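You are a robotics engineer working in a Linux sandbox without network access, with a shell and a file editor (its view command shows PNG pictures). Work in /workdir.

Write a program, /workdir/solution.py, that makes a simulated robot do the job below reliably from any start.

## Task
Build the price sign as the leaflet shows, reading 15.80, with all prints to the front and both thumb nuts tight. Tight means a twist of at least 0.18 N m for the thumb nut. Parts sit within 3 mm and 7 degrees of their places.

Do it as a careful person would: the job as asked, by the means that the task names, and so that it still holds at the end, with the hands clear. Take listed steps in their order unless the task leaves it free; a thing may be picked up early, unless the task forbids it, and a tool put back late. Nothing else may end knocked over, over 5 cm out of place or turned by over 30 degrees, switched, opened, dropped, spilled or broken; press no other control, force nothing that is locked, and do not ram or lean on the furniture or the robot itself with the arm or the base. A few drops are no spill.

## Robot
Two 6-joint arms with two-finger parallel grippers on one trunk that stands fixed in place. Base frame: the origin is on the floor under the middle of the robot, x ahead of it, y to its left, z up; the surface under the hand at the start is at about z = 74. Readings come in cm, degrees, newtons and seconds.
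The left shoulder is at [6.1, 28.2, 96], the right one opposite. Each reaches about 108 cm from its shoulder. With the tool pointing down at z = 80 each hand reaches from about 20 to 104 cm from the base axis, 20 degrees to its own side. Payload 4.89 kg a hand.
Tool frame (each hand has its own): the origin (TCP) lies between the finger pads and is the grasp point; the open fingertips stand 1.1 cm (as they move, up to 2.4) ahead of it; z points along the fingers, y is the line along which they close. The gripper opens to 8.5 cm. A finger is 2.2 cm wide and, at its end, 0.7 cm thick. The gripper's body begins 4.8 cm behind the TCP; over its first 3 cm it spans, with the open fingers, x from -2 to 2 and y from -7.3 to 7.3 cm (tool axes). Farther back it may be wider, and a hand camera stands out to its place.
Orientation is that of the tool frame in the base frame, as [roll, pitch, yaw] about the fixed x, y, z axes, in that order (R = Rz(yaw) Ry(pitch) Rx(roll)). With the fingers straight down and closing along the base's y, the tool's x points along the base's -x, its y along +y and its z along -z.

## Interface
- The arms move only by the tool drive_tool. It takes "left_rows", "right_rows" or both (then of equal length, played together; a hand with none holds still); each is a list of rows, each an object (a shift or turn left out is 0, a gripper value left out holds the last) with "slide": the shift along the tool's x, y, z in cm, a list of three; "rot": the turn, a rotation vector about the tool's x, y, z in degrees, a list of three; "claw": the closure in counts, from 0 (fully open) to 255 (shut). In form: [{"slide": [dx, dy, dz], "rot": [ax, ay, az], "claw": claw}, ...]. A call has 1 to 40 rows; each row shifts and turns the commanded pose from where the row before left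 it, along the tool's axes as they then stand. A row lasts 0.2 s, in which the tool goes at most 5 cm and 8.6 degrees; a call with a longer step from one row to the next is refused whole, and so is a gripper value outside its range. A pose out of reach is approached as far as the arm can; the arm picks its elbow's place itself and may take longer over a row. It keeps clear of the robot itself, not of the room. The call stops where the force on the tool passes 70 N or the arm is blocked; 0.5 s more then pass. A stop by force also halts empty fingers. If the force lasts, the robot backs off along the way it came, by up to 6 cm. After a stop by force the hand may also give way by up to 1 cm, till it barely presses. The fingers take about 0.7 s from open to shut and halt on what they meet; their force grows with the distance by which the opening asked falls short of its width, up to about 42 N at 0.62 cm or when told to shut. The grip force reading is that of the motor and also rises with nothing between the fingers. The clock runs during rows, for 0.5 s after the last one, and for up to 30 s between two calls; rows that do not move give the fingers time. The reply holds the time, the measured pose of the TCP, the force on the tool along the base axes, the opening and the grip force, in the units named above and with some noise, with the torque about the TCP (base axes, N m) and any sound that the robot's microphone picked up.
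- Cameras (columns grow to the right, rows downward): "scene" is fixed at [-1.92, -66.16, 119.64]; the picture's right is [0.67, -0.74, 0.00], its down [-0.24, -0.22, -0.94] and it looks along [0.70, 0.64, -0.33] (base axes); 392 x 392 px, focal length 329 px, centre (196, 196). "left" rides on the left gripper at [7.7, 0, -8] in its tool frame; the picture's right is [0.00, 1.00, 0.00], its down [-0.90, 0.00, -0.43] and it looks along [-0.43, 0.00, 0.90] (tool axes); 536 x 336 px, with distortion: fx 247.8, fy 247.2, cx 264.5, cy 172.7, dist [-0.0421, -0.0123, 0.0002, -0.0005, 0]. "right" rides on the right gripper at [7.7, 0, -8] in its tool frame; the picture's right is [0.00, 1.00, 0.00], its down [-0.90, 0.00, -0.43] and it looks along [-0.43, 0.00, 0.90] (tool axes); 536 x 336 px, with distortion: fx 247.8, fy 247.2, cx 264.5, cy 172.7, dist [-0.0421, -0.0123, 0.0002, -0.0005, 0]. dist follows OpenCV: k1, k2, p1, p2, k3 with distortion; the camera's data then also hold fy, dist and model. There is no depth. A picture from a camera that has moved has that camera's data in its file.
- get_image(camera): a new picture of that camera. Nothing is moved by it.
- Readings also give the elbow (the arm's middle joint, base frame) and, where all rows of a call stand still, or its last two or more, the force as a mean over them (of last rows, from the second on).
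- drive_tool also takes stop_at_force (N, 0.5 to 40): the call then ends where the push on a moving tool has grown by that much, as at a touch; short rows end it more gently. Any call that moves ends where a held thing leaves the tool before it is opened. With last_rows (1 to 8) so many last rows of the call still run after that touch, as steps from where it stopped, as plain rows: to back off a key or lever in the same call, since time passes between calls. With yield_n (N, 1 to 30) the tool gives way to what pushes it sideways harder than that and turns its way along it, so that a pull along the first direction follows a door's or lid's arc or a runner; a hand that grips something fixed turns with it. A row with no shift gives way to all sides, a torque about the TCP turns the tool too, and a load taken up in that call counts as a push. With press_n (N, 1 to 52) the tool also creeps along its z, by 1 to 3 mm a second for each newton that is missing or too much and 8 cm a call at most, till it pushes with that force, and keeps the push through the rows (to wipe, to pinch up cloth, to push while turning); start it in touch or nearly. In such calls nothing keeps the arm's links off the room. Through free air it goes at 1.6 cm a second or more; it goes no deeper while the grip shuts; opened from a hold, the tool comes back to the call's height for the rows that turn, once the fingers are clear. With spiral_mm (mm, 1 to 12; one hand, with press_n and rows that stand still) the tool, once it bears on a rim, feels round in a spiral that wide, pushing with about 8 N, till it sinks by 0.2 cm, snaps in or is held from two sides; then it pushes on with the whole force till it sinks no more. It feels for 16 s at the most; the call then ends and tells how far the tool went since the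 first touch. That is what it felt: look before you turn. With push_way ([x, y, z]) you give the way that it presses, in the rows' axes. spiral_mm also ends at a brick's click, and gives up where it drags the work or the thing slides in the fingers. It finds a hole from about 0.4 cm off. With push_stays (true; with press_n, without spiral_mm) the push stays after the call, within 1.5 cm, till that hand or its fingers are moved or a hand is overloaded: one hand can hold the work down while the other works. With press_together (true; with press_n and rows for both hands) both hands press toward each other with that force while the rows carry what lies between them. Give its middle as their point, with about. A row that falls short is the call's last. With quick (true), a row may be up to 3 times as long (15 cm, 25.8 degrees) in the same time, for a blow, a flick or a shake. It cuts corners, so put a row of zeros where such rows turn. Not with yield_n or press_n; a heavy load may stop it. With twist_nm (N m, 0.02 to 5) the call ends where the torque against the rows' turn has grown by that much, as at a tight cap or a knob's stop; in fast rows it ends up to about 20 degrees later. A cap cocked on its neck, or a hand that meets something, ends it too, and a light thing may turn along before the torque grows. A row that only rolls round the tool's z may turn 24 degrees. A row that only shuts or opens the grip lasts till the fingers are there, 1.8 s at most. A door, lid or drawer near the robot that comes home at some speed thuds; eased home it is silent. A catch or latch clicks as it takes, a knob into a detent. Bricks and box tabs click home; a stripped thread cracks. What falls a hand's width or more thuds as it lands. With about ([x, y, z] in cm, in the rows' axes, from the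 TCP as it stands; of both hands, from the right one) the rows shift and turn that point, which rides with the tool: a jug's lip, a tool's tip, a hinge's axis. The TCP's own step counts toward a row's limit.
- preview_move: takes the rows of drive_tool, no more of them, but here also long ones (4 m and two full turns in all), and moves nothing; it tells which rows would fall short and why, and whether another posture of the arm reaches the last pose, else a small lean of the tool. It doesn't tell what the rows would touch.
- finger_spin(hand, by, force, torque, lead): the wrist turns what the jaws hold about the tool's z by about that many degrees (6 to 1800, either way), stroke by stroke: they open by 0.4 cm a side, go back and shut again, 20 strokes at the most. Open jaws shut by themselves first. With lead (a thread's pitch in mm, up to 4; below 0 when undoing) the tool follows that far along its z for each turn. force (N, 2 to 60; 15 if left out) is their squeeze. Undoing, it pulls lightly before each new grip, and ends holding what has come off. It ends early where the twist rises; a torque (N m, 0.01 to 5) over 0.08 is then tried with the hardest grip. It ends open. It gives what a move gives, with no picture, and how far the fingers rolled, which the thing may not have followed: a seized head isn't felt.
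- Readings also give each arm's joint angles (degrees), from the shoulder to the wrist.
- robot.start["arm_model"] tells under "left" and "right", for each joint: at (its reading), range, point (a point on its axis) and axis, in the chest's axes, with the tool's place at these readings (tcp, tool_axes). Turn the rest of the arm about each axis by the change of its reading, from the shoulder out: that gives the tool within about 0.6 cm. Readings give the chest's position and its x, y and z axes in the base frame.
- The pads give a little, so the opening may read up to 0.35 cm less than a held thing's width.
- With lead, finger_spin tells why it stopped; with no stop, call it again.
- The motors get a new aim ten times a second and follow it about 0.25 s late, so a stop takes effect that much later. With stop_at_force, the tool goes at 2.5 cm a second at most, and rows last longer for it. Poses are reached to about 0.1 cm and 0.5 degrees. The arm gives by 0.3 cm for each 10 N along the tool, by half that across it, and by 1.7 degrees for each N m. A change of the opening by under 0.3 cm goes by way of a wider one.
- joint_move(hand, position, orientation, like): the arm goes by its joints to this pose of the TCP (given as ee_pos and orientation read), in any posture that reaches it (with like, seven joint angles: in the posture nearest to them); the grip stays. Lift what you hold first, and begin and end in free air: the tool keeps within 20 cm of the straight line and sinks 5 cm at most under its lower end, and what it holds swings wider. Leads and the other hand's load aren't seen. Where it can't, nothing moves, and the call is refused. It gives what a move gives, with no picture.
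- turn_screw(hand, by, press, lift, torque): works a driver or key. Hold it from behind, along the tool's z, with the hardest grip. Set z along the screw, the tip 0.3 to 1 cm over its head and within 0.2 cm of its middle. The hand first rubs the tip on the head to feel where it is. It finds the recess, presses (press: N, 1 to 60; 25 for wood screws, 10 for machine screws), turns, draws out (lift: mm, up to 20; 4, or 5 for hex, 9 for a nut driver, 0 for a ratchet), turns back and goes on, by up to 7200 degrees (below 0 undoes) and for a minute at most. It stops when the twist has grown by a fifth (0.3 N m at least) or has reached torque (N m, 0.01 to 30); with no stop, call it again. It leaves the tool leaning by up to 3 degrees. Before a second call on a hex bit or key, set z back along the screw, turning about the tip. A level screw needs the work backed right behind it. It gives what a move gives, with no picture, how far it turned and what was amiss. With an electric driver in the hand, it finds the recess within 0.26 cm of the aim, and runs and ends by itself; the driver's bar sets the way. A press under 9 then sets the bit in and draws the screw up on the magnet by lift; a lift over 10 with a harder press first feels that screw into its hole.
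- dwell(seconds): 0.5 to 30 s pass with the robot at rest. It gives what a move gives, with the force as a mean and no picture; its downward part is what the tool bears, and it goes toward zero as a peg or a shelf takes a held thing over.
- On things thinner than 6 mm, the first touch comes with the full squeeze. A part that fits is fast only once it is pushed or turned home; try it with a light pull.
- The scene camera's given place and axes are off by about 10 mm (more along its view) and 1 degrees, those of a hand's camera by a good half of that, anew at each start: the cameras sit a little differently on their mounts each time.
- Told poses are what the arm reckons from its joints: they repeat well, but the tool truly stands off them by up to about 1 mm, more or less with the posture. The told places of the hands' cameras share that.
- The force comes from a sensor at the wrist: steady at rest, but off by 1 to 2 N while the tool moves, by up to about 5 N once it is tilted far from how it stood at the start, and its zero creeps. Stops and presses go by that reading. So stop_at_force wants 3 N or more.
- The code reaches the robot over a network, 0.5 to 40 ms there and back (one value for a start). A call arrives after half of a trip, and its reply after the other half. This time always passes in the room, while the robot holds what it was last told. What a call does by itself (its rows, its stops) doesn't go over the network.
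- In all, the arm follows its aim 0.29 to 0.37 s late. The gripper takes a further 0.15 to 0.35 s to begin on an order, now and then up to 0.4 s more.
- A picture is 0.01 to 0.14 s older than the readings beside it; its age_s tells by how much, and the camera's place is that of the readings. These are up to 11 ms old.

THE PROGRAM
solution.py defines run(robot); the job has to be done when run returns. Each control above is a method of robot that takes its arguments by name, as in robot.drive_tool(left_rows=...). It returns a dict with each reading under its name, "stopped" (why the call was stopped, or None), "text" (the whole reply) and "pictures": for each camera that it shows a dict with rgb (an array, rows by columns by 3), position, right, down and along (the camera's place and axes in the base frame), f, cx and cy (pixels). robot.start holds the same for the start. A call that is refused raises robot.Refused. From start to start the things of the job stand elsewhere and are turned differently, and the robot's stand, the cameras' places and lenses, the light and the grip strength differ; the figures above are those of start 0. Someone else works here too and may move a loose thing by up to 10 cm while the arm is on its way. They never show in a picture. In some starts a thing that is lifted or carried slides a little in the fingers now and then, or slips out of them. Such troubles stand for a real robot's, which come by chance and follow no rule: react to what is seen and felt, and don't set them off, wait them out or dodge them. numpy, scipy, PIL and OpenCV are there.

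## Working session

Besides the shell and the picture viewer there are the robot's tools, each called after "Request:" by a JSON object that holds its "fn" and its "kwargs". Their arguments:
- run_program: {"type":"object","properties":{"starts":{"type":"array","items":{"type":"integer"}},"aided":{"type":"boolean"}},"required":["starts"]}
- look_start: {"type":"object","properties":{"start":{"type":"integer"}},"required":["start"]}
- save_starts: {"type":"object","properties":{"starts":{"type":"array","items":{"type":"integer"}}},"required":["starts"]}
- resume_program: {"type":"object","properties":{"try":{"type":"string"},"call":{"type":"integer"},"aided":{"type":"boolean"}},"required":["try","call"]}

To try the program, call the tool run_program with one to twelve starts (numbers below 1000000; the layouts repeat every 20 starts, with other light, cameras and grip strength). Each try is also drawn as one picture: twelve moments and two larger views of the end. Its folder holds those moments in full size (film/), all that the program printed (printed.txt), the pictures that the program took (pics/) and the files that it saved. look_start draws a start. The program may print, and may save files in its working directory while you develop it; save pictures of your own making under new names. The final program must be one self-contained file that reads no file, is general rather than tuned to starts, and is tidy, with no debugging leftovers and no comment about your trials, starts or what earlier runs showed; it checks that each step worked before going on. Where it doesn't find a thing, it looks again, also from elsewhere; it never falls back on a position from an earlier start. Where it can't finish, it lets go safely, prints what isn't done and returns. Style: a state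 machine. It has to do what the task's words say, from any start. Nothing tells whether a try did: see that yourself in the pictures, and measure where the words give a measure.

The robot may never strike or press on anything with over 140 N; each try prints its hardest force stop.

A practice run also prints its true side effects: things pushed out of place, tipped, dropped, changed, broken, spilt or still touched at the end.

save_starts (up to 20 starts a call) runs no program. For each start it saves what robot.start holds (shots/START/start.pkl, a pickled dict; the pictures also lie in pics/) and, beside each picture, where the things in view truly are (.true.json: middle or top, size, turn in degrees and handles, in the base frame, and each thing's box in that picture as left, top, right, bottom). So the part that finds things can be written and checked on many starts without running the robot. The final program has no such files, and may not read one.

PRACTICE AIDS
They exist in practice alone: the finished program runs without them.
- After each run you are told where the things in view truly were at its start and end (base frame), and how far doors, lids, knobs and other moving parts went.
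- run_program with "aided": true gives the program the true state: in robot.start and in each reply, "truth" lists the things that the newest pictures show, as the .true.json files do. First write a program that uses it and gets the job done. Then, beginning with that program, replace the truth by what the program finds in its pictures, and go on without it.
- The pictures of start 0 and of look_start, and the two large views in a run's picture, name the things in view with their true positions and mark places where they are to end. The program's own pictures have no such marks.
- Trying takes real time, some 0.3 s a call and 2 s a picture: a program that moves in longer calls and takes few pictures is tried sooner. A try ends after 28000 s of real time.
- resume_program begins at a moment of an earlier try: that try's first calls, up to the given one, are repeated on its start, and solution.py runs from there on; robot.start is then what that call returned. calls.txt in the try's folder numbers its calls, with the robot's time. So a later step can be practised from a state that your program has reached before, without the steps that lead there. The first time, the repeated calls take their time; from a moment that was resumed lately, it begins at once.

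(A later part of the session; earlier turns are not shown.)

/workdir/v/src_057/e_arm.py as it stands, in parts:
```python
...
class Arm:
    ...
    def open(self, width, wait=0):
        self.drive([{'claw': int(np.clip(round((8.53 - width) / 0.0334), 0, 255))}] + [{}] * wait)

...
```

Request:
{"fn": "run_program", "kwargs": {"starts": [260,261,262,263,264,265,266,267,268,269,270,271]}}

```text
start 260: the program ran to its end; ended at 1185 s after 564 calls; force stops 0; side effects: none; picture: runs/057_start260/film.png
truly, at the start (base frame, cm): sign base middle [70.8, -1.8, 76.2], turned -88.0 degrees; number one tile middle [55.7, 26.4, 78.3], turned -75.0 degrees; number five tile middle [73.9, 18.9, 78.3], turned -91.0 degrees; decimal point tile middle [57.5, 20.0, 78.3], turned -75.0 degrees; number eight tile middle [74.4, 38.6, 78.3], turned -91.0 degrees; number zero tile middle [54.0, 32.8, 78.3], turned -75.0 degrees; unit tile middle [74.3, 32.0, 78.3], turned -91.0 degrees; grooved post middle [65.4, -35.3, 84.0], turned -103.0 degrees; grooved post middle [63.9, -42.2, 84.0], turned 77.0 degrees; middle bar middle [54.1, -4.4, 74.7], turned 111.0 degrees; name board middle [84.3, -31.1, 78.4], turned -87.0 degrees; top rail middle [80.1, 5.6, 75.3], turned -88.0 degrees; offer star middle [86.4, 24.2, 79.2], turned -97.0 degrees; thumb nut middle [54.8, -20.9, 74.8], turned -142.0 degrees; thumb nut middle [76.8, -21.3, 74.8], turned -175.0 degrees; number six tile middle [52.2, 39.1, 78.3], turned -75.0 degrees
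truly, at the end (base frame, cm): sign base middle [70.8, -1.8, 76.2], turned -88.0 degrees; number one tile middle [70.4, 8.1, 79.1], turned -88.0 degrees; number five tile middle [70.5, 4.1, 79.1], turned -88.0 degrees; decimal point tile middle [70.6, 0.8, 79.1], turned -88.0 degrees; number eight tile middle [70.8, -2.3, 79.1], turned -88.0 degrees; number zero tile middle [70.9, -6.5, 79.1], turned -88.0 degrees; unit tile middle [71.2, -11.0, 79.1], turned -88.0 degrees; grooved post middle [70.2, 11.5, 84.8], turned -90.0 degrees; grooved post middle [71.3, -15.1, 84.8], turned 90.0 degrees; middle bar middle [70.8, -1.7, 83.5], turned 92.0 degrees; name board middle [70.8, -1.7, 87.8], turned -88.0 degrees; top rail middle [70.8, -1.7, 92.9], turned -88.0 degrees; offer star middle [70.8, -1.8, 97.2], turned -87.0 degrees; thumb nut middle [71.3, -15.1, 93.6], turned -86.0 degrees; thumb nut middle [70.2, 11.5, 93.6], turned 100.0 degrees; number six tile middle [52.2, 39.1, 78.3], turned -75.0 degrees
The sign is built, and both nuts are tight.

start 261: the program ran to its end; ended at 1214 s after 596 calls; force stops 0; side effects: none; picture: runs/057_start261/film.png
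truly, at the start (base frame, cm): sign base middle [64.1, -3.5, 76.2], turned -92.0 degrees; number one tile middle [45.8, 21.0, 78.3], turned -106.0 degrees; number five tile middle [64.2, 25.4, 78.3], turned -106.0 degrees; decimal point tile middle [44.0, 14.7, 78.3], turned -106.0 degrees; number eight tile middle [69.5, 44.5, 78.3], turned -106.0 degrees; number zero tile middle [47.6, 27.4, 78.3], turned -106.0 degrees; unit tile middle [67.8, 38.1, 78.3], turned -106.0 degrees; grooved post middle [54.9, -35.1, 84.0], turned -79.0 degrees; grooved post middle [56.3, -41.9, 84.0], turned 101.0 degrees; middle bar middle [49.5, -3.7, 74.7], turned 104.0 degrees; name board middle [69.7, -34.5, 78.4], turned -99.0 degrees; top rail middle [77.2, 6.2, 75.3], turned 111.0 degrees; offer star middle [80.3, 32.4, 79.2], turned -60.0 degrees; thumb nut middle [50.8, -21.9, 74.8], turned -37.0 degrees; thumb nut middle [60.8, -26.9, 74.8], turned -116.0 degrees; number three tile middle [65.9, 31.8, 78.3], turned -106.0 degrees
truly, at the end (base frame, cm): sign base middle [64.1, -3.5, 76.2], turned -92.0 degrees; number one tile middle [64.5, 6.3, 79.1], turned -92.0 degrees; number five tile middle [64.3, 2.2, 79.1], turned -92.0 degrees; decimal point tile middle [64.2, -0.9, 79.1], turned -92.0 degrees; number eight tile middle [64.1, -4.1, 79.1], turned -92.0 degrees; number zero tile middle [63.9, -8.2, 79.1], turned -92.0 degrees; unit tile middle [63.8, -12.7, 79.1], turned -92.0 degrees; grooved post middle [64.7, 9.8, 84.8], turned -94.0 degrees; grooved post middle [63.6, -16.8, 84.8], turned 86.0 degrees; middle bar middle [64.2, -3.5, 83.5], turned -92.0 degrees; name board middle [64.1, -3.4, 87.8], turned -92.0 degrees; top rail middle [64.1, -3.5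, 92.9], turned 88.0 degrees; offer star middle [64.2, -3.5, 97.2], turned -92.0 degrees; thumb nut middle [64.7, 9.8, 93.6], turned 23.0 degrees; thumb nut middle [63.6, -16.8, 93.6], turned -60.0 degrees; number six tile middle [49.4, 33.7, 78.3], turned -106.0 degrees
grasp: the fingers did not close on the bar
find: the bar is not where it was
The sign is built, and both nuts are tight.

start 262: the program ran to its end; ended at 1358 s after 684 calls; force stops 0; side effects: none; picture: runs/057_start262/film.png
truly, at the start (base frame, cm): sign base middle [59.4, -0.4, 76.2], turned -97.0 degrees; number one tile middle [57.3, 32.7, 78.3], turned -90.0 degrees; number five tile middle [64.9, 22.3, 78.3], turned -90.0 degrees; decimal point tile middle [57.2, 26.1, 78.3], turned -90.0 degrees; number eight tile middle [64.8, 42.1, 78.3], turned -90.0 degrees; number zero tile middle [57.3, 39.3, 78.3], turned -90.0 degrees; unit tile middle [64.9, 35.5, 78.3], turned -90.0 degrees; grooved post middle [57.4, -31.6, 84.0], turned -98.0 degrees; grooved post middle [56.5, -38.5, 84.0], turned 82.0 degrees; middle bar middle [47.1, -15.3, 74.7], turned -101.0 degrees; name board middle [80.7, -29.1, 78.4], turned -100.0 degrees; top rail middle [71.1, 0.4, 75.3], turned -94.0 degrees; offer star middle [83.0, 18.0, 79.2], turned -95.0 degrees; thumb nut middle [61.6, -22.4, 74.8], turned 124.0 degrees; thumb nut middle [78.9, -12.1, 74.8], turned 10.0 degrees; post holder middle [56.9, -35.0, 75.5], turned -98.0 degrees
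truly, at the end (base frame, cm): sign base middle [59.4, -0.4, 76.2], turned -97.0 degrees; number one tile middle [60.5, 9.4, 79.1], turned -97.0 degrees; number five tile middle [60.1, 5.3, 79.1], turned -97.0 degrees; decimal point tile middle [59.7, 2.2, 79.1], turned -97.0 degrees; number eight tile middle [59.2, -1.1, 79.1], turned -97.0 degrees; number zero tile middle [58.8, -5.1, 79.1], turned -97.0 degrees; unit tile middle [58.3, -9.6, 79.1], turned -97.0 degrees; grooved post middle [61.0, 12.8, 84.8], turned -99.0 degrees; grooved post middle [57.8, -13.6, 84.8], turned 81.0 degrees; middle bar middle [59.4, -0.4, 83.5], turned -97.0 degrees; name board middle [59.4, -0.4, 87.8], turned -97.0 degrees; top rail middle [59.4, -0.3, 92.9], turned -97.0 degrees; offer star middle [59.4, -0.3, 97.2], turned -97.0 degrees; thumb nut middle [57.8, -13.6, 93.6], turned 126.0 degrees; thumb nut middle [61.0, 12.7, 93.6], turned 50.0 degrees; number six tile middle [57.3, 45.9, 78.3], turned -90.0 degrees
insert: the part slipped out of the fingers
The sign is built, and both nuts are tight.

start 263: the program ran to its end; ended at 1218 s after 598 calls; force stops 0; side effects: none; picture: runs/057_start263/film.png
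truly, at the start (base frame, cm): sign base middle [59.7, 0.3, 76.2], turned -91.0 degrees; number one tile middle [45.1, 28.6, 78.3], turned -91.0 degrees; number five tile middle [63.3, 24.3, 78.3], turned -85.0 degrees; decimal point tile middle [45.0, 22.0, 78.3], turned -91.0 degrees; number eight tile middle [61.7, 44.0, 78.3], turned -85.0 degrees; number zero tile middle [45.3, 35.2, 78.3], turned -91.0 degrees; unit tile middle [62.3, 37.5, 78.3], turned -85.0 degrees; grooved post middle [51.5, -34.4, 84.0], turned -102.0 degrees; grooved post middle [50.1, -41.3, 84.0], turned 78.0 degrees; middle bar middle [42.0, -15.7, 74.7], turned 43.0 degrees; name board middle [76.2, -34.2, 78.4], turned -101.0 degrees; top rail middle [76.4, 2.2, 75.3], turned 70.0 degrees; offer star middle [86.8, 24.9, 79.2], turned -105.0 degrees; thumb nut middle [58.8, -24.6, 74.8], turned -100.0 degrees; thumb nut middle [65.0, -22.8, 74.8], turned -45.0 degrees; number six tile middle [45.5, 41.8, 78.3], turned -91.0 degrees
truly, at the end (base frame, cm): sign base middle [59.7, 0.3, 76.2], turned -91.0 degrees; number one tile middle [59.9, 10.2, 79.1], turned -91.0 degrees; number five tile middle [59.8, 6.1, 79.1], turned -92.0 degrees; decimal point tile middle [59.8, 3.0, 79.1], turned -91.0 degrees; number eight tile middle [59.6, -0.3, 79.1], turned -91.0 degrees; number zero tile middle [59.6, -4.4, 79.1], turned -91.0 degrees; unit tile middle [59.5, -8.9, 79.1], turned -91.0 degrees; grooved post middle [60.0, 13.6, 84.8], turned -94.0 degrees; grooved post middle [59.4, -13.0, 84.8], turned 86.0 degrees; middle bar middle [59.7, 0.3, 83.5], turned 89.0 degrees; name board middle [59.7, 0.4, 87.8], turned -91.0 degrees; top rail middle [59.8, 0.3, 92.9], turned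 89.0 degrees; offer star middle [59.8, 0.3, 97.2], turned -91.0 degrees; thumb nut middle [59.4, -13.0, 93.6], turned -49.0 degrees; thumb nut middle [60.0, 13.6, 93.6], turned 6.0 degrees; number six tile middle [45.5, 41.8, 78.3], turned -91.0 degrees
The sign is built, and both nuts are tight.

start 264: the program ran to its end; ended at 1341 s after 642 calls; force stops 0; side effects: none; picture: runs/057_start264/film.png
truly, at the start (base frame, cm): sign base middle [46.3, -9.8, 76.2], turned 110.0 degrees; number one tile middle [65.4, 31.9, 78.3], turned -71.0 degrees; number five tile middle [80.2, 23.6, 78.3], turned -75.0 degrees; decimal point tile middle [67.5, 25.6, 78.3], turned -71.0 degrees; number eight tile middle [75.2, 42.8, 78.3], turned -75.0 degrees; number zero tile middle [63.3, 38.2, 78.3], turned -71.0 degrees; unit tile middle [77.0, 36.4, 78.3], turned -75.0 degrees; grooved post middle [70.6, -34.3, 84.0], turned -117.0 degrees; grooved post middle [67.4, -40.5, 84.0], turned 63.0 degrees; middle bar middle [61.7, 12.3, 74.7], turned 167.0 degrees; name board middle [90.1, -29.9, 78.4], turned -83.0 degrees; top rail middle [79.2, 2.5, 75.3], turned -167.0 degrees; offer star middle [88.4, 26.9, 79.2], turned -76.0 degrees; thumb nut middle [69.9, -7.8, 74.8], turned -25.0 degrees; thumb nut middle [71.3, -14.4, 74.8], turned -53.0 degrees; number six tile middle [61.1, 44.4, 78.3], turned -71.0 degrees
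truly, at the end (base frame, cm): sign base middle [46.3, -9.8, 76.2], turned 110.0 degrees; number one tile middle [49.8, -19.1, 79.1], turned 110.0 degrees; number five tile middle [48.4, -15.3, 79.1], turned 109.0 degrees; decimal point tile middle [47.2, -12.2, 79.1], turned 110.0 degrees; number eight tile middle [46.2, -9.3, 79.1], turned 110.0 degrees; number zero tile middle [44.8, -5.4, 79.1], turned 110.0 degrees; unit tile middle [43.1, -1.2, 79.1], turned 110.0 degrees; grooved post middle [50.9, -22.3, 84.8], turned 108.0 degrees; grooved post middle [41.8, 2.7, 84.8], turned -72.0 degrees; middle bar middle [46.4, -9.8, 83.5], turned -70.0 degrees; name board middle [46.3, -9.9, 87.8], turned 110.0 degrees; top rail middle [46.3, -9.9, 92.9], turned 110.0 degrees; offer star middle [46.3, -9.8, 97.2], turned 110.0 degrees; thumb nut middle [41.8, 2.7, 93.6], turned 47.0 degrees; thumb nut middle [50.9, -22.3, 93.6], turned -164.0 degrees
grasp: the fingers did not close on the bar
find: the bar is not where it was
The sign is built, and both nuts are tight.

start 265: the program ran to its end; ended at 1141 s after 580 calls; force stops 0; side effects: none; picture: runs/057_start265/film.png
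truly, at the start (base frame, cm): sign base middle [67.5, -1.2, 76.2], turned -83.0 degrees; number one tile middle [51.9, 30.0, 78.3], turned -59.0 degrees; number five tile middle [66.8, 21.9, 78.3], turned -98.0 degrees; decimal point tile middle [55.3, 24.3, 78.3], turned -59.0 degrees; number eight tile middle [69.4, 41.5, 78.3], turned -98.0 degrees; number zero tile middle [48.6, 35.7, 78.3], turned -59.0 degrees; unit tile middle [68.5, 35.0, 78.3], turned -98.0 degrees; grooved post middle [67.2, -37.9, 84.0], turned -114.0 degrees; grooved post middle [64.3, -44.3, 84.0], turned 66.0 degrees; middle bar middle [44.8, 0.2, 74.7], turned -165.0 degrees; name board middle [82.2, -34.0, 78.4], turned -97.0 degrees; top rail middle [79.0, -1.1, 75.3], turned 82.0 degrees; offer star middle [80.4, 27.4, 79.2], turned -124.0 degrees; thumb nut middle [54.7, -16.7, 74.8], turned -156.0 degrees; thumb nut middle [61.2, -24.7, 74.8], turned -103.0 degrees; number six tile middle [45.2, 41.3, 78.3], turned -59.0 degrees
truly, at the end (base frame, cm): sign base middle [67.5, -1.2, 76.2], turned -83.0 degrees; number one tile middle [66.3, 8.6, 79.1], turned -83.0 degrees; number five tile middle [66.8, 4.6, 79.1], turned -83.0 degrees; decimal point tile middle [67.2, 1.4, 79.1], turned -83.0 degrees; number eight tile middle [67.5, -1.8, 79.1], turned -83.0 degrees; number zero tile middle [68.1, -5.9, 79.1], turned -83.0 degrees; unit tile middle [68.6, -10.4, 79.1], turned -83.0 degrees; grooved post middle [65.9, 12.0, 84.8], turned -85.0 degrees; grooved post middle [69.1, -14.4, 84.8], turned 95.0 degrees; middle bar middle [67.5, -1.2, 83.5], turned -83.0 degrees; name board middle [67.5, -1.2, 87.8], turned -83.0 degrees; top rail middle [67.5, -1.2, 92.9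], turned 97.0 degrees; offer star middle [67.6, -1.2, 97.2], turned -83.0 degrees; thumb nut middle [65.9, 12.0, 93.6], turned -102.0 degrees; thumb nut middle [69.1, -14.4, 93.6], turned -46.0 degrees; number six tile middle [45.2, 41.3, 78.3], turned -59.0 degrees
The sign is built, and both nuts are tight.

start 266: the program ran to its end; ended at 1226 s after 604 calls; force stops 0; side effects: none; picture: runs/057_start266/film.png
truly, at the start (base frame, cm): sign base middle [63.0, 4.1, 76.2], turned -82.0 degrees; number one tile middle [44.9, 34.4, 78.3], turned -115.0 degrees; number five tile middle [59.7, 29.5, 78.3], turned -106.0 degrees; decimal point tile middle [42.1, 28.5, 78.3], turned -115.0 degrees; number eight tile middle [65.2, 48.5, 78.3], turned -106.0 degrees; number zero tile middle [47.7, 40.4, 78.3], turned -115.0 degrees; unit tile middle [63.4, 42.2, 78.3], turned -106.0 degrees; grooved post middle [39.2, -19.5, 84.0], turned -84.0 degrees; grooved post middle [39.9, -26.5, 84.0], turned 96.0 degrees; middle bar middle [43.8, 3.9, 74.7], turned 138.0 degrees; name board middle [73.2, -31.0, 78.4], turned -105.0 degrees; top rail middle [76.1, 12.4, 75.3], turned -83.0 degrees; offer star middle [76.7, 36.5, 79.2], turned -57.0 degrees; thumb nut middle [55.8, -22.5, 74.8], turned 48.0 degrees; thumb nut middle [56.5, -16.7, 74.8], turned -71.0 degrees; number six tile middle [50.5, 46.4, 78.3], turned -115.0 degrees
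truly, at the end (base frame, cm): sign base middle [63.0, 4.1, 76.2], turned -82.0 degrees; number one tile middle [61.6, 13.9, 79.1], turned -82.0 degrees; number five tile middle [62.1, 9.8, 79.1], turned -82.0 degrees; decimal point tile middle [62.6, 6.6, 79.1], turned -82.0 degrees; number eight tile middle [63.1, 3.5, 79.1], turned -82.0 degrees; number zero tile middle [63.7, -0.6, 79.1], turned -82.0 degrees; unit tile middle [64.3, -5.0, 79.1], turned -82.0 degrees; grooved post middle [61.1, 17.2, 84.8], turned -84.0 degrees; grooved post middle [64.9, -9.0, 84.8], turned 96.0 degrees; middle bar middle [63.0, 4.1, 83.5], turned 99.0 degrees; name board middle [63.0, 4.2, 87.8], turned -82.0 degrees; top rail middle [63.0, 4.2, 92.9], turned -81.0 degrees; offer star middle [63.0, 4.1, 97.2], turned -82.0 degrees; thumb nut middle [64.9, -9.0, 93.6], turned 110.0 degrees; thumb nut middle [61.1, 17.2, 93.6], turned -61.0 degrees; number six tile middle [50.5, 46.4, 78.3], turned -115.0 degrees
The sign is built, and both nuts are tight.

start 267: the program ran to its end; ended at 1425 s after 685 calls; force stops 0; side effects: none; picture: runs/057_start267/film.png
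truly, at the start (base frame, cm): sign base middle [61.3, 7.3, 76.2], turned -90.0 degrees; number one tile middle [41.6, 30.1, 78.3], turned -91.0 degrees; number five tile middle [65.4, 31.3, 78.3], turned -87.0 degrees; decimal point tile middle [41.5, 23.5, 78.3], turned -91.0 degrees; number eight tile middle [64.4, 51.1, 78.3], turned -87.0 degrees; number zero tile middle [41.7, 36.7, 78.3], turned -91.0 degrees; unit tile middle [64.8, 44.5, 78.3], turned -87.0 degrees; grooved post middle [44.6, -26.3, 84.0], turned -67.0 degrees; grooved post middle [47.3, -32.8, 84.0], turned 113.0 degrees; middle bar middle [43.6, 5.8, 74.7], turned -63.0 degrees; name board middle [77.9, -26.0, 78.4], turned -91.0 degrees; top rail middle [76.8, 16.2, 75.3], turned -68.0 degrees; offer star middle [80.5, 39.8, 79.2], turned -89.0 degrees; thumb nut middle [71.5, -3.4, 74.8], turned 21.0 degrees; thumb nut middle [79.3, -8.3, 74.8], turned 30.0 degrees; number six tile middle [41.8, 43.3, 78.3], turned -91.0 degrees
truly, at the end (base frame, cm): sign base middle [61.3, 7.3, 76.2], turned -90.0 degrees; number one tile middle [61.2, 17.1, 79.1], turned -90.0 degrees; number five tile middle [61.2, 13.0, 79.1], turned -90.0 degrees; decimal point tile middle [61.3, 9.8, 79.1], turned -90.0 degrees; number eight tile middle [61.2, 6.6, 79.1], turned -89.0 degrees; number zero tile middle [61.2, 2.5, 79.1], turned -89.0 degrees; unit tile middle [61.3, -2.0, 79.1], turned -90.0 degrees; grooved post middle [61.2, 20.6, 84.8], turned -92.0 degrees; grooved post middle [61.3, -6.0, 84.8], turned 88.0 degrees; middle bar middle [61.3, 7.3, 83.5], turned -89.0 degrees; name board middle [61.3, 7.4, 87.8], turned -90.0 degrees; top rail middle [61.3, 7.2, 92.9], turned -89.0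 degrees; offer star middle [61.3, 7.2, 97.2], turned -89.0 degrees; thumb nut middle [61.2, 20.6, 93.6], turned 24.0 degrees; thumb nut middle [61.3, -6.0, 93.6], turned 81.0 degrees; number six tile middle [41.9, 43.3, 78.3], turned -91.0 degrees
carry: the part slipped out of the fingers
The sign is built, and both nuts are tight.

start 268: the program ran to its end; ended at 1156 s after 564 calls; force stops 0; side effects: none; picture: runs/057_start268/film.png
truly, at the start (base frame, cm): sign base middle [65.4, -0.1, 76.2], turned -92.0 degrees; number one tile middle [53.4, 28.2, 78.3], turned -99.0 degrees; number five tile middle [68.4, 23.6, 78.3], turned -89.0 degrees; decimal point tile middle [52.3, 21.7, 78.3], turned -99.0 degrees; number eight tile middle [67.9, 43.4, 78.3], turned -89.0 degrees; number zero tile middle [54.5, 34.7, 78.3], turned -99.0 degrees; unit tile middle [68.1, 36.8, 78.3], turned -89.0 degrees; grooved post middle [58.4, -30.0, 84.0], turned -102.0 degrees; grooved post middle [57.0, -36.9, 84.0], turned 78.0 degrees; middle bar middle [44.8, -1.4, 74.7], turned 27.0 degrees; name board middle [69.7, -33.6, 78.4], turned -77.0 degrees; top rail middle [77.6, -2.3, 75.3], turned 86.0 degrees; offer star middle [83.0, 29.4, 79.2], turned -55.0 degrees; thumb nut middle [53.5, -21.7, 74.8], turned -22.0 degrees; thumb nut middle [60.7, -20.9, 74.8], turned 38.0 degrees; number six tile middle [55.6, 41.2, 78.3], turned -99.0 degrees
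truly, at the end (base frame, cm): sign base middle [65.4, -0.1, 76.2], turned -92.0 degrees; number one tile middle [65.7, 9.8, 79.1], turned -92.0 degrees; number five tile middle [65.6, 5.7, 79.1], turned -92.0 degrees; decimal point tile middle [65.5, 2.6, 79.1], turned -92.0 degrees; number eight tile middle [65.4, -0.7, 79.1], turned -92.0 degrees; number zero tile middle [65.2, -4.8, 79.1], turned -92.0 degrees; unit tile middle [65.1, -9.3, 79.1], turned -92.0 degrees; grooved post middle [65.9, 13.2, 84.8], turned -94.0 degrees; grooved post middle [65.0, -13.4, 84.8], turned 86.0 degrees; middle bar middle [65.4, -0.1, 83.5], turned 88.0 degrees; name board middle [65.4, 0.0, 87.8], turned -92.0 degrees; top rail middle [65.4, 0.0, 92.9], turned 88.0 degrees; offer star middle [65.5, 0.1, 97.2], turned -92.0 degrees; thumb nut middle [65.0, -13.4, 93.6], turned 23.0 degrees; thumb nut middle [65.9, 13.2, 93.6], turned 42.0 degrees; number six tile middle [55.6, 41.2, 78.3], turned -99.0 degrees
The sign is built, and both nuts are tight.

start 269: the program ran to its end; ended at 1218 s after 595 calls; force stops 0; side effects: none; picture: runs/057_start269/film.png
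truly, at the start (base frame, cm): sign base middle [62.6, -4.3, 76.2], turned -87.0 degrees; number one tile middle [52.5, 28.3, 78.3], turned -117.0 degrees; number five tile middle [66.4, 17.1, 78.3], turned -93.0 degrees; decimal point tile middle [49.5, 22.5, 78.3], turned -117.0 degrees; number eight tile middle [67.3, 36.8, 78.3], turned -93.0 degrees; number zero tile middle [55.5, 34.2, 78.3], turned -117.0 degrees; unit tile middle [67.1, 30.2, 78.3], turned -93.0 degrees; grooved post middle [69.9, -36.6, 84.0], turned -90.0 degrees; grooved post middle [69.9, -43.6, 84.0], turned 90.0 degrees; middle bar middle [42.5, -1.2, 74.7], turned 106.0 degrees; name board middle [80.4, -31.5, 78.4], turned -93.0 degrees; top rail middle [78.8, -1.5, 75.3], turned -77.0 degrees; offer star middle [79.2, 20.6, 79.2], turned -70.0 degrees; thumb nut middle [43.2, -23.8, 74.8], turned -24.0 degrees; thumb nut middle [70.0, -27.0, 74.8], turned -17.0 degrees; number six tile middle [58.5, 40.1, 78.3], turned -117.0 degrees
truly, at the end (base frame, cm): sign base middle [62.6, -4.3, 76.2], turned -87.0 degrees; number one tile middle [62.0, 5.5, 79.1], turned -87.0 degrees; number five tile middle [62.2, 1.4, 79.1], turned -88.0 degrees; decimal point tile middle [62.4, -1.7, 79.1], turned -87.0 degrees; number eight tile middle [62.6, -4.9, 79.1], turned -87.0 degrees; number zero tile middle [62.8, -9.0, 79.1], turned -87.0 degrees; unit tile middle [63.1, -13.5, 79.1], turned -87.0 degrees; grooved post middle [61.9, 8.9, 84.8], turned -89.0 degrees; grooved post middle [63.3, -17.6, 84.8], turned 91.0 degrees; middle bar middle [62.6, -4.3, 83.5], turned 93.0 degrees; name board middle [62.6, -4.3, 87.8], turned -87.0 degrees; top rail middle [62.6, -4.2, 92.9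], turned -87.0 degrees; offer star middle [62.6, -4.2, 97.2], turned -87.0 degrees; thumb nut middle [63.3, -17.6, 93.6], turned 34.0 degrees; thumb nut middle [61.9, 8.9, 93.6], turned 23.0 degrees; number six tile middle [58.5, 40.1, 78.3], turned -117.0 degrees
The sign is built, and both nuts are tight.

start 270: the program ran to its end; ended at 1252 s after 605 calls; force stops 0; side effects: none; picture: runs/057_start270/film.png
truly, at the start (base frame, cm): sign base middle [64.0, -1.5, 76.2], turned -90.0 degrees; number one tile middle [45.7, 28.7, 78.3], turned -62.0 degrees; number five tile middle [61.7, 21.6, 78.3], turned -92.0 degrees; decimal point tile middle [48.8, 22.9, 78.3], turned -62.0 degrees; number eight tile middle [62.3, 41.4, 78.3], turned -92.0 degrees; number zero tile middle [42.6, 34.5, 78.3], turned -62.0 degrees; unit tile middle [62.2, 34.8, 78.3], turned -92.0 degrees; grooved post middle [51.1, -40.0, 84.0], turned -51.0 degrees; grooved post middle [55.5, -45.5, 84.0], turned 129.0 degrees; middle bar middle [49.1, 2.5, 74.7], turned 77.0 degrees; name board middle [75.3, -32.9, 78.4], turned -109.0 degrees; top rail middle [77.2, 4.0, 75.3], turned -102.0 degrees; offer star middle [81.1, 29.6, 79.2], turned -102.0 degrees; thumb nut middle [51.0, -30.8, 74.8], turned 173.0 degrees; thumb nut middle [55.7, -22.7, 74.8], turned 12.0 degrees; number six tile middle [39.5, 40.4, 78.3], turned -62.0 degrees
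truly, at the end (base frame, cm): sign base middle [64.0, -1.5, 76.2], turned -90.0 degrees; number one tile middle [63.9, 8.3, 79.1], turned -90.0 degrees; number five tile middle [63.9, 4.3, 79.1], turned -91.0 degrees; decimal point tile middle [64.0, 1.1, 79.1], turned -90.0 degrees; number eight tile middle [64.0, -2.1, 79.1], turned -90.0 degrees; number zero tile middle [64.0, -6.2, 79.1], turned -90.0 degrees; unit tile middle [64.0, -10.8, 79.1], turned -90.0 degrees; grooved post middle [64.0, 11.8, 84.8], turned -92.0 degrees; grooved post middle [64.0, -14.8, 84.8], turned 88.0 degrees; middle bar middle [64.0, -1.5, 83.5], turned 90.0 degrees; name board middle [64.0, -1.5, 87.8], turned -90.0 degrees; top rail middle [64.1, -1.5, 92.9], turned -90.0 degrees; offer star middle [64.0, -1.5, 97.2], turned -90.0 degrees; thumb nut middle [64.0, -14.8, 93.6], turned -138.0 degrees; thumb nut middle [64.0, 11.8, 93.6], turned 63.0 degrees; number six tile middle [39.5, 40.4, 78.3], turned -62.0 degrees
The sign is built, and both nuts are tight.

start 271: the program ran to its end; ended at 1176 s after 552 calls; force stops 0; side effects: none; picture: runs/057_start271/film.png
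truly, at the start (base frame, cm): sign base middle [71.0, -3.0, 76.2], turned -88.0 degrees; number one tile middle [57.8, 28.3, 78.3], turned -80.0 degrees; number five tile middle [68.4, 23.4, 78.3], turned -84.0 degrees; decimal point tile middle [58.9, 21.8, 78.3], turned -80.0 degrees; number eight tile middle [66.2, 43.1, 78.3], turned -84.0 degrees; number zero tile middle [56.7, 34.8, 78.3], turned -80.0 degrees; unit tile middle [67.0, 36.5, 78.3], turned -84.0 degrees; grooved post middle [60.2, -36.4, 84.0], turned -67.0 degrees; grooved post middle [62.9, -42.8, 84.0], turned 113.0 degrees; middle bar middle [46.1, -1.1, 74.7], turned 36.0 degrees; name board middle [75.1, -36.3, 78.4], turned -78.0 degrees; top rail middle [80.0, 0.3, 75.3], turned -91.0 degrees; offer star middle [86.9, 20.7, 79.2], turned -78.0 degrees; thumb nut middle [60.1, -14.5, 74.8], turned -113.0 degrees; thumb nut middle [61.4, -27.1, 74.8], turned 170.0 degrees; number three tile middle [67.7, 30.0, 78.3], turned -84.0 degrees
truly, at the end (base frame, cm): sign base middle [71.0, -3.0, 76.2], turned -88.0 degrees; number one tile middle [70.7, 6.9, 79.1], turned -89.0 degrees; number five tile middle [70.8, 2.7, 79.1], turned -89.0 degrees; decimal point tile middle [70.8, -0.4, 79.1], turned -88.0 degrees; number eight tile middle [71.0, -3.7, 79.1], turned -88.0 degrees; number zero tile middle [71.0, -7.7, 79.1], turned -89.0 degrees; unit tile middle [71.2, -12.3, 79.1], turned -89.0 degrees; grooved post middle [70.6, 10.3, 84.8], turned -90.0 degrees; grooved post middle [71.3, -16.3, 84.8], turned 89.0 degrees; middle bar middle [71.0, -3.0, 83.5], turned 92.0 degrees; name board middle [71.0, -3.1, 87.8], turned -88.0 degrees; top rail middle [70.9, -3.0, 92.9],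 turned -88.0 degrees; offer star middle [70.9, -3.0, 97.2], turned -88.0 degrees; thumb nut middle [70.6, 10.3, 93.6], turned -70.0 degrees; thumb nut middle [71.3, -16.3, 93.6], turned -139.0 degrees; number six tile middle [55.5, 41.3, 78.3], turned -80.0 degrees
The sign is built, and both nuts are tight.
```

```bash
cd /workdir; ls runs/057_start262 runs/057_start262/film; cat tools/ends.py; cat runs/057_start262/printed.txt
```

```text
runs/057_start262:
calls.txt
film
film.png
pics
printed.txt
solution.py

runs/057_start262/film:
00_0s.png
01_33s.png
02_72s.png
03_116s.png
04_185s.png
05_266s.png
06_419s.png
07_576s.png
08_753s.png
09_885s.png
10_1111s.png
11_1358s.png
"""ends.py prefix... : offsets of the parts from their places, by the last truth in the log"""
import pickle, glob, sys, numpy as np
PL = {'number one tile': [(-9.875, 5.1)], 'number five tile': [(-5.775, 5.1)], 'decimal point tile': [(-2.575, 5.1)], 'number eight tile': [(.625, 5.1)],
      'number zero tile': [(4.725, 5.1)], 'unit tile': [(9.225, 5.1)], 'grooved post': [(-13.3, 10.8), (13.3, 10.8)], 'middle bar': [(0, 9.5)],
      'name board': [(0, 13.8)], 'top rail': [(0, 18.9)], 'thumb nut': [(-13.3, 19.6), (13.3, 19.6)], 'offer star': [(0, 23.2)]}
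for pre in sys.argv[1:]:
  for d in sorted(glob.glob(f'/workdir/runs/{pre}*')):
    try: L = pickle.load(open(d + '/log.pkl', 'rb'))
    except Exception: continue
    if 'is built' not in open(d + '/printed.txt').read(): continue
    last = {}
    for e in L:
        tr = e[4].get('truth') or []
        tr = tr.get('things', []) if isinstance(tr, dict) else tr
        base = [t for t in tr if t['name'] == 'sign base']
        if not base: continue
        b = base[0]; a = np.radians(b['yaw']); R = np.array([[np.cos(a), np.sin(a), 0], [-np.sin(a), np.cos(a), 0], [0, 0, 1]])
        for t in tr:
            for k, (x, z) in enumerate(PL.get(t['name'], [])):
                off = R @ (np.array(t['centre']) - [*b['centre'][:2], 74]) - [x, 0, z]
                if np.linalg.norm(off) < 2: last[t['name'], k] = (np.linalg.norm(off), t['tilt'], off)
    bad = [f'{n[0][:12]} {v[0]:.2f}/{v[1]}' for n, v in last.items() if v[0] > 0.2 or v[1] > 3]
    print(d.split('/')[-1], len(last), f'max {max(v[0] for v in last.values()):.2f}', *bad)
insert: the part slipped out of the fingers
The sign is built, and both nuts are tight.
```

View /workdir/runs/057_start262/film.png

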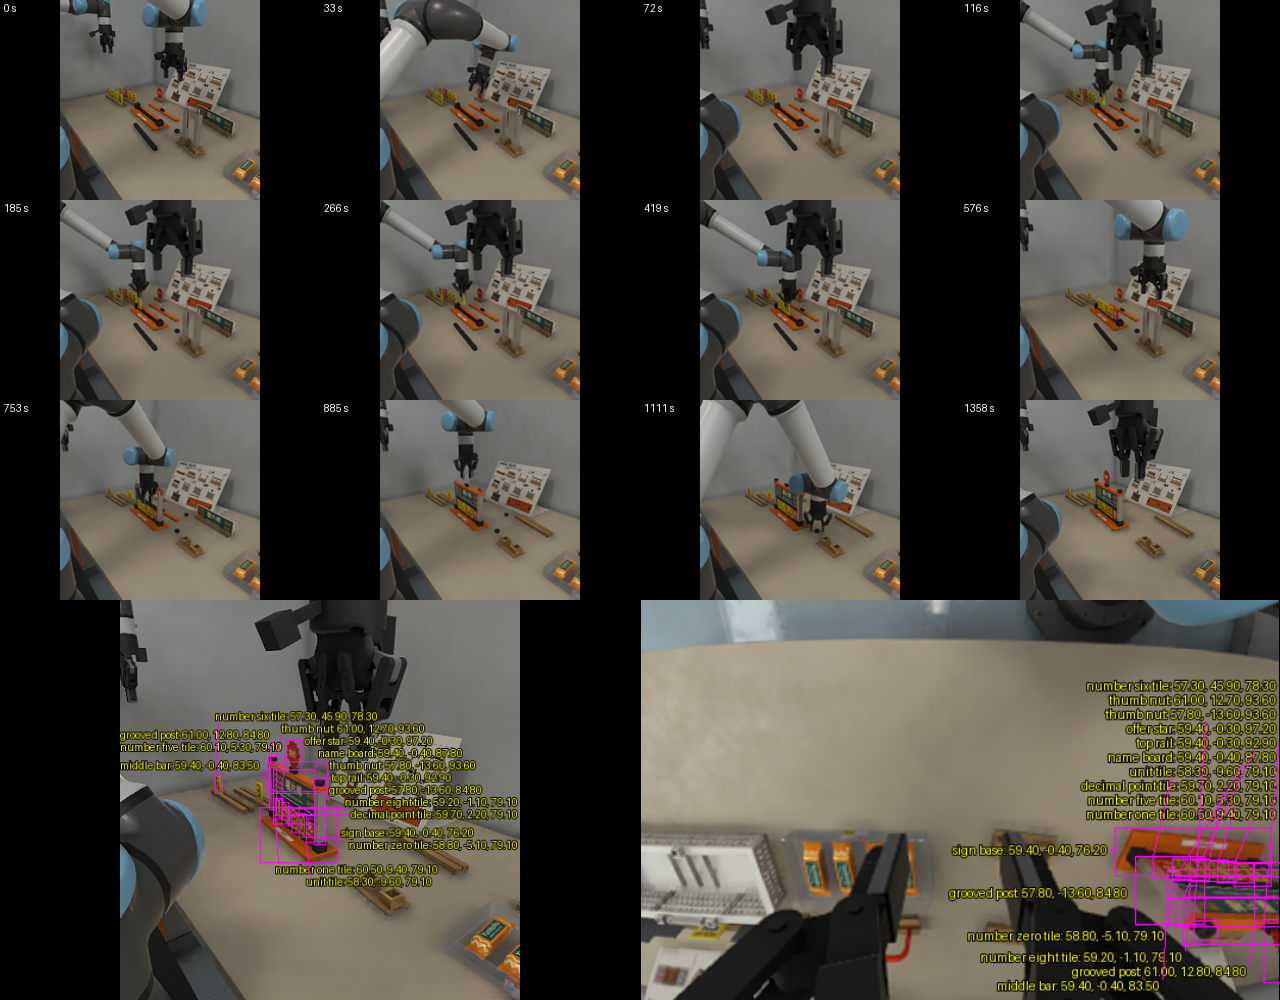

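```bash
cd /workdir && cat > tools/offsets.py <<'E'
"""offsets.py FILE: lines 'start: bx by byaw | x y yaw (1 5 . 8 0 unit post post bar board rail star nut nut)'"""
import sys, numpy as np
N = '1 5 . 8 0 unit post post bar board rail star nut nut'.split()
X = dict(zip(N, (-9.875, -5.775, -2.575, .625, 4.725, 9.225, 13.3, 13.3, 0, 0, 0, 0, 13.3, 13.3)))
for line in open(sys.argv[1]):
    s, rest = line.split(':'); v = np.array(rest.replace('|', ' ').replace(',', ' ').split(), float).reshape(-1, 3)
    b, v = v[0], v[1:]
    best = None
    for da in np.arange(-0.5, 0.51, 0.05):
        a = np.radians(b[2] + da); R = np.array([[np.cos(a), np.sin(a)], [-np.sin(a), np.cos(a)]])
        off = []
        for n, p in zip(N, v):
            q = R @ (p[:2] - b[:2]); x = X[n] * (np.sign(q[0]) if n in ('post', 'nut') else 1)
            off.append(q - (x, 0))
        off = np.array(off); cost = (off[[6, 7, 12, 13]] ** 2).sum()
        if best is None or cost < best[0]: best = cost, off
    d = np.linalg.norm(best[1], axis=1)
    yaw = [0 if n == 'nut' else abs((p[2] - b[2] + h / 2) % h - h / 2) for n, p in zip(N, v) for h in [180 if n in ('post', 'bar', 'rail') else 360]]
    print(s, 'max off %.2f (%s)' % (d.max(), N[d.argmax()]), 'max turn', max(yaw))
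E
cat > /tmp/057.txt <<'E'
260: 70.8 -1.8 -88 | 70.4 8.1 -88, 70.5 4.1 -88, 70.6 0.8 -88, 70.8 -2.3 -88, 70.9 -6.5 -88, 71.2 -11.0 -88, 70.2 11.5 -90, 71.3 -15.1 90, 70.8 -1.7 92, 70.8 -1.7 -88, 70.8 -1.7 -88, 70.8 -1.8 -87, 71.3 -15.1 0, 70.2 11.5 0
261: 64.1 -3.5 -92 | 64.5 6.3 -92, 64.3 2.2 -92, 64.2 -0.9 -92, 64.1 -4.1 -92, 63.9 -8.2 -92, 63.8 -12.7 -92, 64.7 9.8 -94, 63.6 -16.8 86, 64.2 -3.5 -92, 64.1 -3.4 -92, 64.1 -3.5 88, 64.2 -3.5 -92, 64.7 9.8 0, 63.6 -16.8 0
262: 59.4 -0.4 -97 | 60.5 9.4 -97, 60.1 5.3 -97, 59.7 2.2 -97, 59.2 -1.1 -97, 58.8 -5.1 -97, 58.3 -9.6 -97, 61.0 12.8 -99, 57.8 -13.6 81, 59.4 -0.4 -97, 59.4 -0.4 -97, 59.4 -0.3 -97, 59.4 -0.3 -97, 57.8 -13.6 0, 61.0 12.7 0
263: 59.7 0.3 -91 | 59.9 10.2 -91, 59.8 6.1 -92, 59.8 3.0 -91, 59.6 -0.3 -91, 59.6 -4.4 -91, 59.5 -8.9 -91, 60.0 13.6 -94, 59.4 -13.0 86, 59.7 0.3 89, 59.7 0.4 -91, 59.8 0.3 89, 59.8 0.3 -91, 59.4 -13.0 0, 60.0 13.6 0
264: 46.3 -9.8 110 | 49.8 -19.1 110, 48.4 -15.3 109, 47.2 -12.2 110, 46.2 -9.3 110, 44.8 -5.4 110, 43.1 -1.2 110, 50.9 -22.3 108, 41.8 2.7 -72, 46.4 -9.8 -70, 46.3 -9.9 110, 46.3 -9.9 110, 46.3 -9.8 110, 41.8 2.7 0, 50.9 -22.3 0
265: 67.5 -1.2 -83 | 66.3 8.6 -83, 66.8 4.6 -83, 67.2 1.4 -83, 67.5 -1.8 -83, 68.1 -5.9 -83, 68.6 -10.4 -83, 65.9 12.0 -85, 69.1 -14.4 95, 67.5 -1.2 -83, 67.5 -1.2 -83, 67.5 -1.2 97, 67.6 -1.2 -83, 65.9 12.0 0, 69.1 -14.4 0
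266: 63.0 4.1 -82 | 61.6 13.9 -82, 62.1 9.8 -82, 62.6 6.6 -82, 63.1 3.5 -82, 63.7 -0.6 -82, 64.3 -5.0 -82, 61.1 17.2 -84, 64.9 -9.0 96, 63.0 4.1 99, 63.0 4.2 -82, 63.0 4.2 -81, 63.0 4.1 -82, 64.9 -9.0 0, 61.1 17.2 0
267: 61.3 7.3 -90 | 61.2 17.1 -90, 61.2 13.0 -90, 61.3 9.8 -90, 61.2 6.6 -89, 61.2 2.5 -89, 61.3 -2.0 -90, 61.2 20.6 -92, 61.3 -6.0 88, 61.3 7.3 -89, 61.3 7.4 -90, 61.3 7.2 -89, 61.3 7.2 -89, 61.2 20.6 0, 61.3 -6.0 0
268: 65.4 -0.1 -92 | 65.7 9.8 -92, 65.6 5.7 -92, 65.5 2.6 -92, 65.4 -0.7 -92, 65.2 -4.8 -92, 65.1 -9.3 -92, 65.9 13.2 -94, 65.0 -13.4 86, 65.4 -0.1 88, 65.4 0.0 -92, 65.4 0.0 88, 65.5 0.1 -92, 65.0 -13.4 0, 65.9 13.2 0
269: 62.6 -4.3 -87 | 62.0 5.5 -87, 62.2 1.4 -88, 62.4 -1.7 -87, 62.6 -4.9 -87, 62.8 -9.0 -87, 63.1 -13.5 -87, 61.9 8.9 -89, 63.3 -17.6 91, 62.6 -4.3 93, 62.6 -4.3 -87, 62.6 -4.2 -87, 62.6 -4.2 -87, 63.3 -17.6 0, 61.9 8.9 0
270: 64.0 -1.5 -90 | 63.9 8.3 -90, 63.9 4.3 -91, 64.0 1.1 -90, 64.0 -2.1 -90, 64.0 -6.2 -90, 64.0 -10.8 -90, 64.0 11.8 -92, 64.0 -14.8 88, 64.0 -1.5 90, 64.0 -1.5 -90, 64.1 -1.5 -90, 64.0 -1.5 -90, 64.0 -14.8 0, 64.0 11.8 0
271: 71.0 -3.0 -88 | 70.7 6.9 -89, 70.8 2.7 -89, 70.8 -0.4 -88, 71.0 -3.7 -88, 71.0 -7.7 -89, 71.2 -12.3 -89, 70.6 10.3 -90, 71.3 -16.3 89, 71.0 -3.0 92, 71.0 -3.1 -88, 70.9 -3.0 -88, 70.9 -3.0 -88, 70.6 10.3 0, 71.3 -16.3 0
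E
python tools/offsets.py /tmp/057.txt; tail -5 runs/057_start262/calls.txt | cut -c1-200; for d in runs/057_*; do echo $d $(grep -c finger_spin $d/calls.txt) $(grep -c twist_nm $d/calls.txt); done
```

```text
260 max off 0.14 (5) max turn 2.0
261 max off 0.10 (bar) max turn 2.0
262 max off 0.15 (8) max turn 2.0
263 max off 0.13 (.) max turn 3.0
264 max off 0.14 (5) max turn 2.0
265 max off 0.10 (star) max turn 2.0
266 max off 0.10 (board) max turn 2.0
267 max off 0.14 (0) max turn 2.0
268 max off 0.22 (star) max turn 2.0
269 max off 0.12 (5) max turn 2.0
270 max off 0.13 (1) max turn 2.0
271 max off 0.14 (.) max turn 3.0
680 1350.6 s preview_move
681 1354.2 s drive_tool
682 1354.2 s get_image
683 1354.5 s preview_move
684 1358.0 s drive_tool
runs/057_start260 6 0
runs/057_start261 6 0
runs/057_start262 6 0
runs/057_start263 6 0
runs/057_start264 6 0
runs/057_start265 6 0
runs/057_start266 6 0
runs/057_start267 6 0
runs/057_start268 6 0
runs/057_start269 6 0
runs/057_start270 6 0
runs/057_start271 6 0
```

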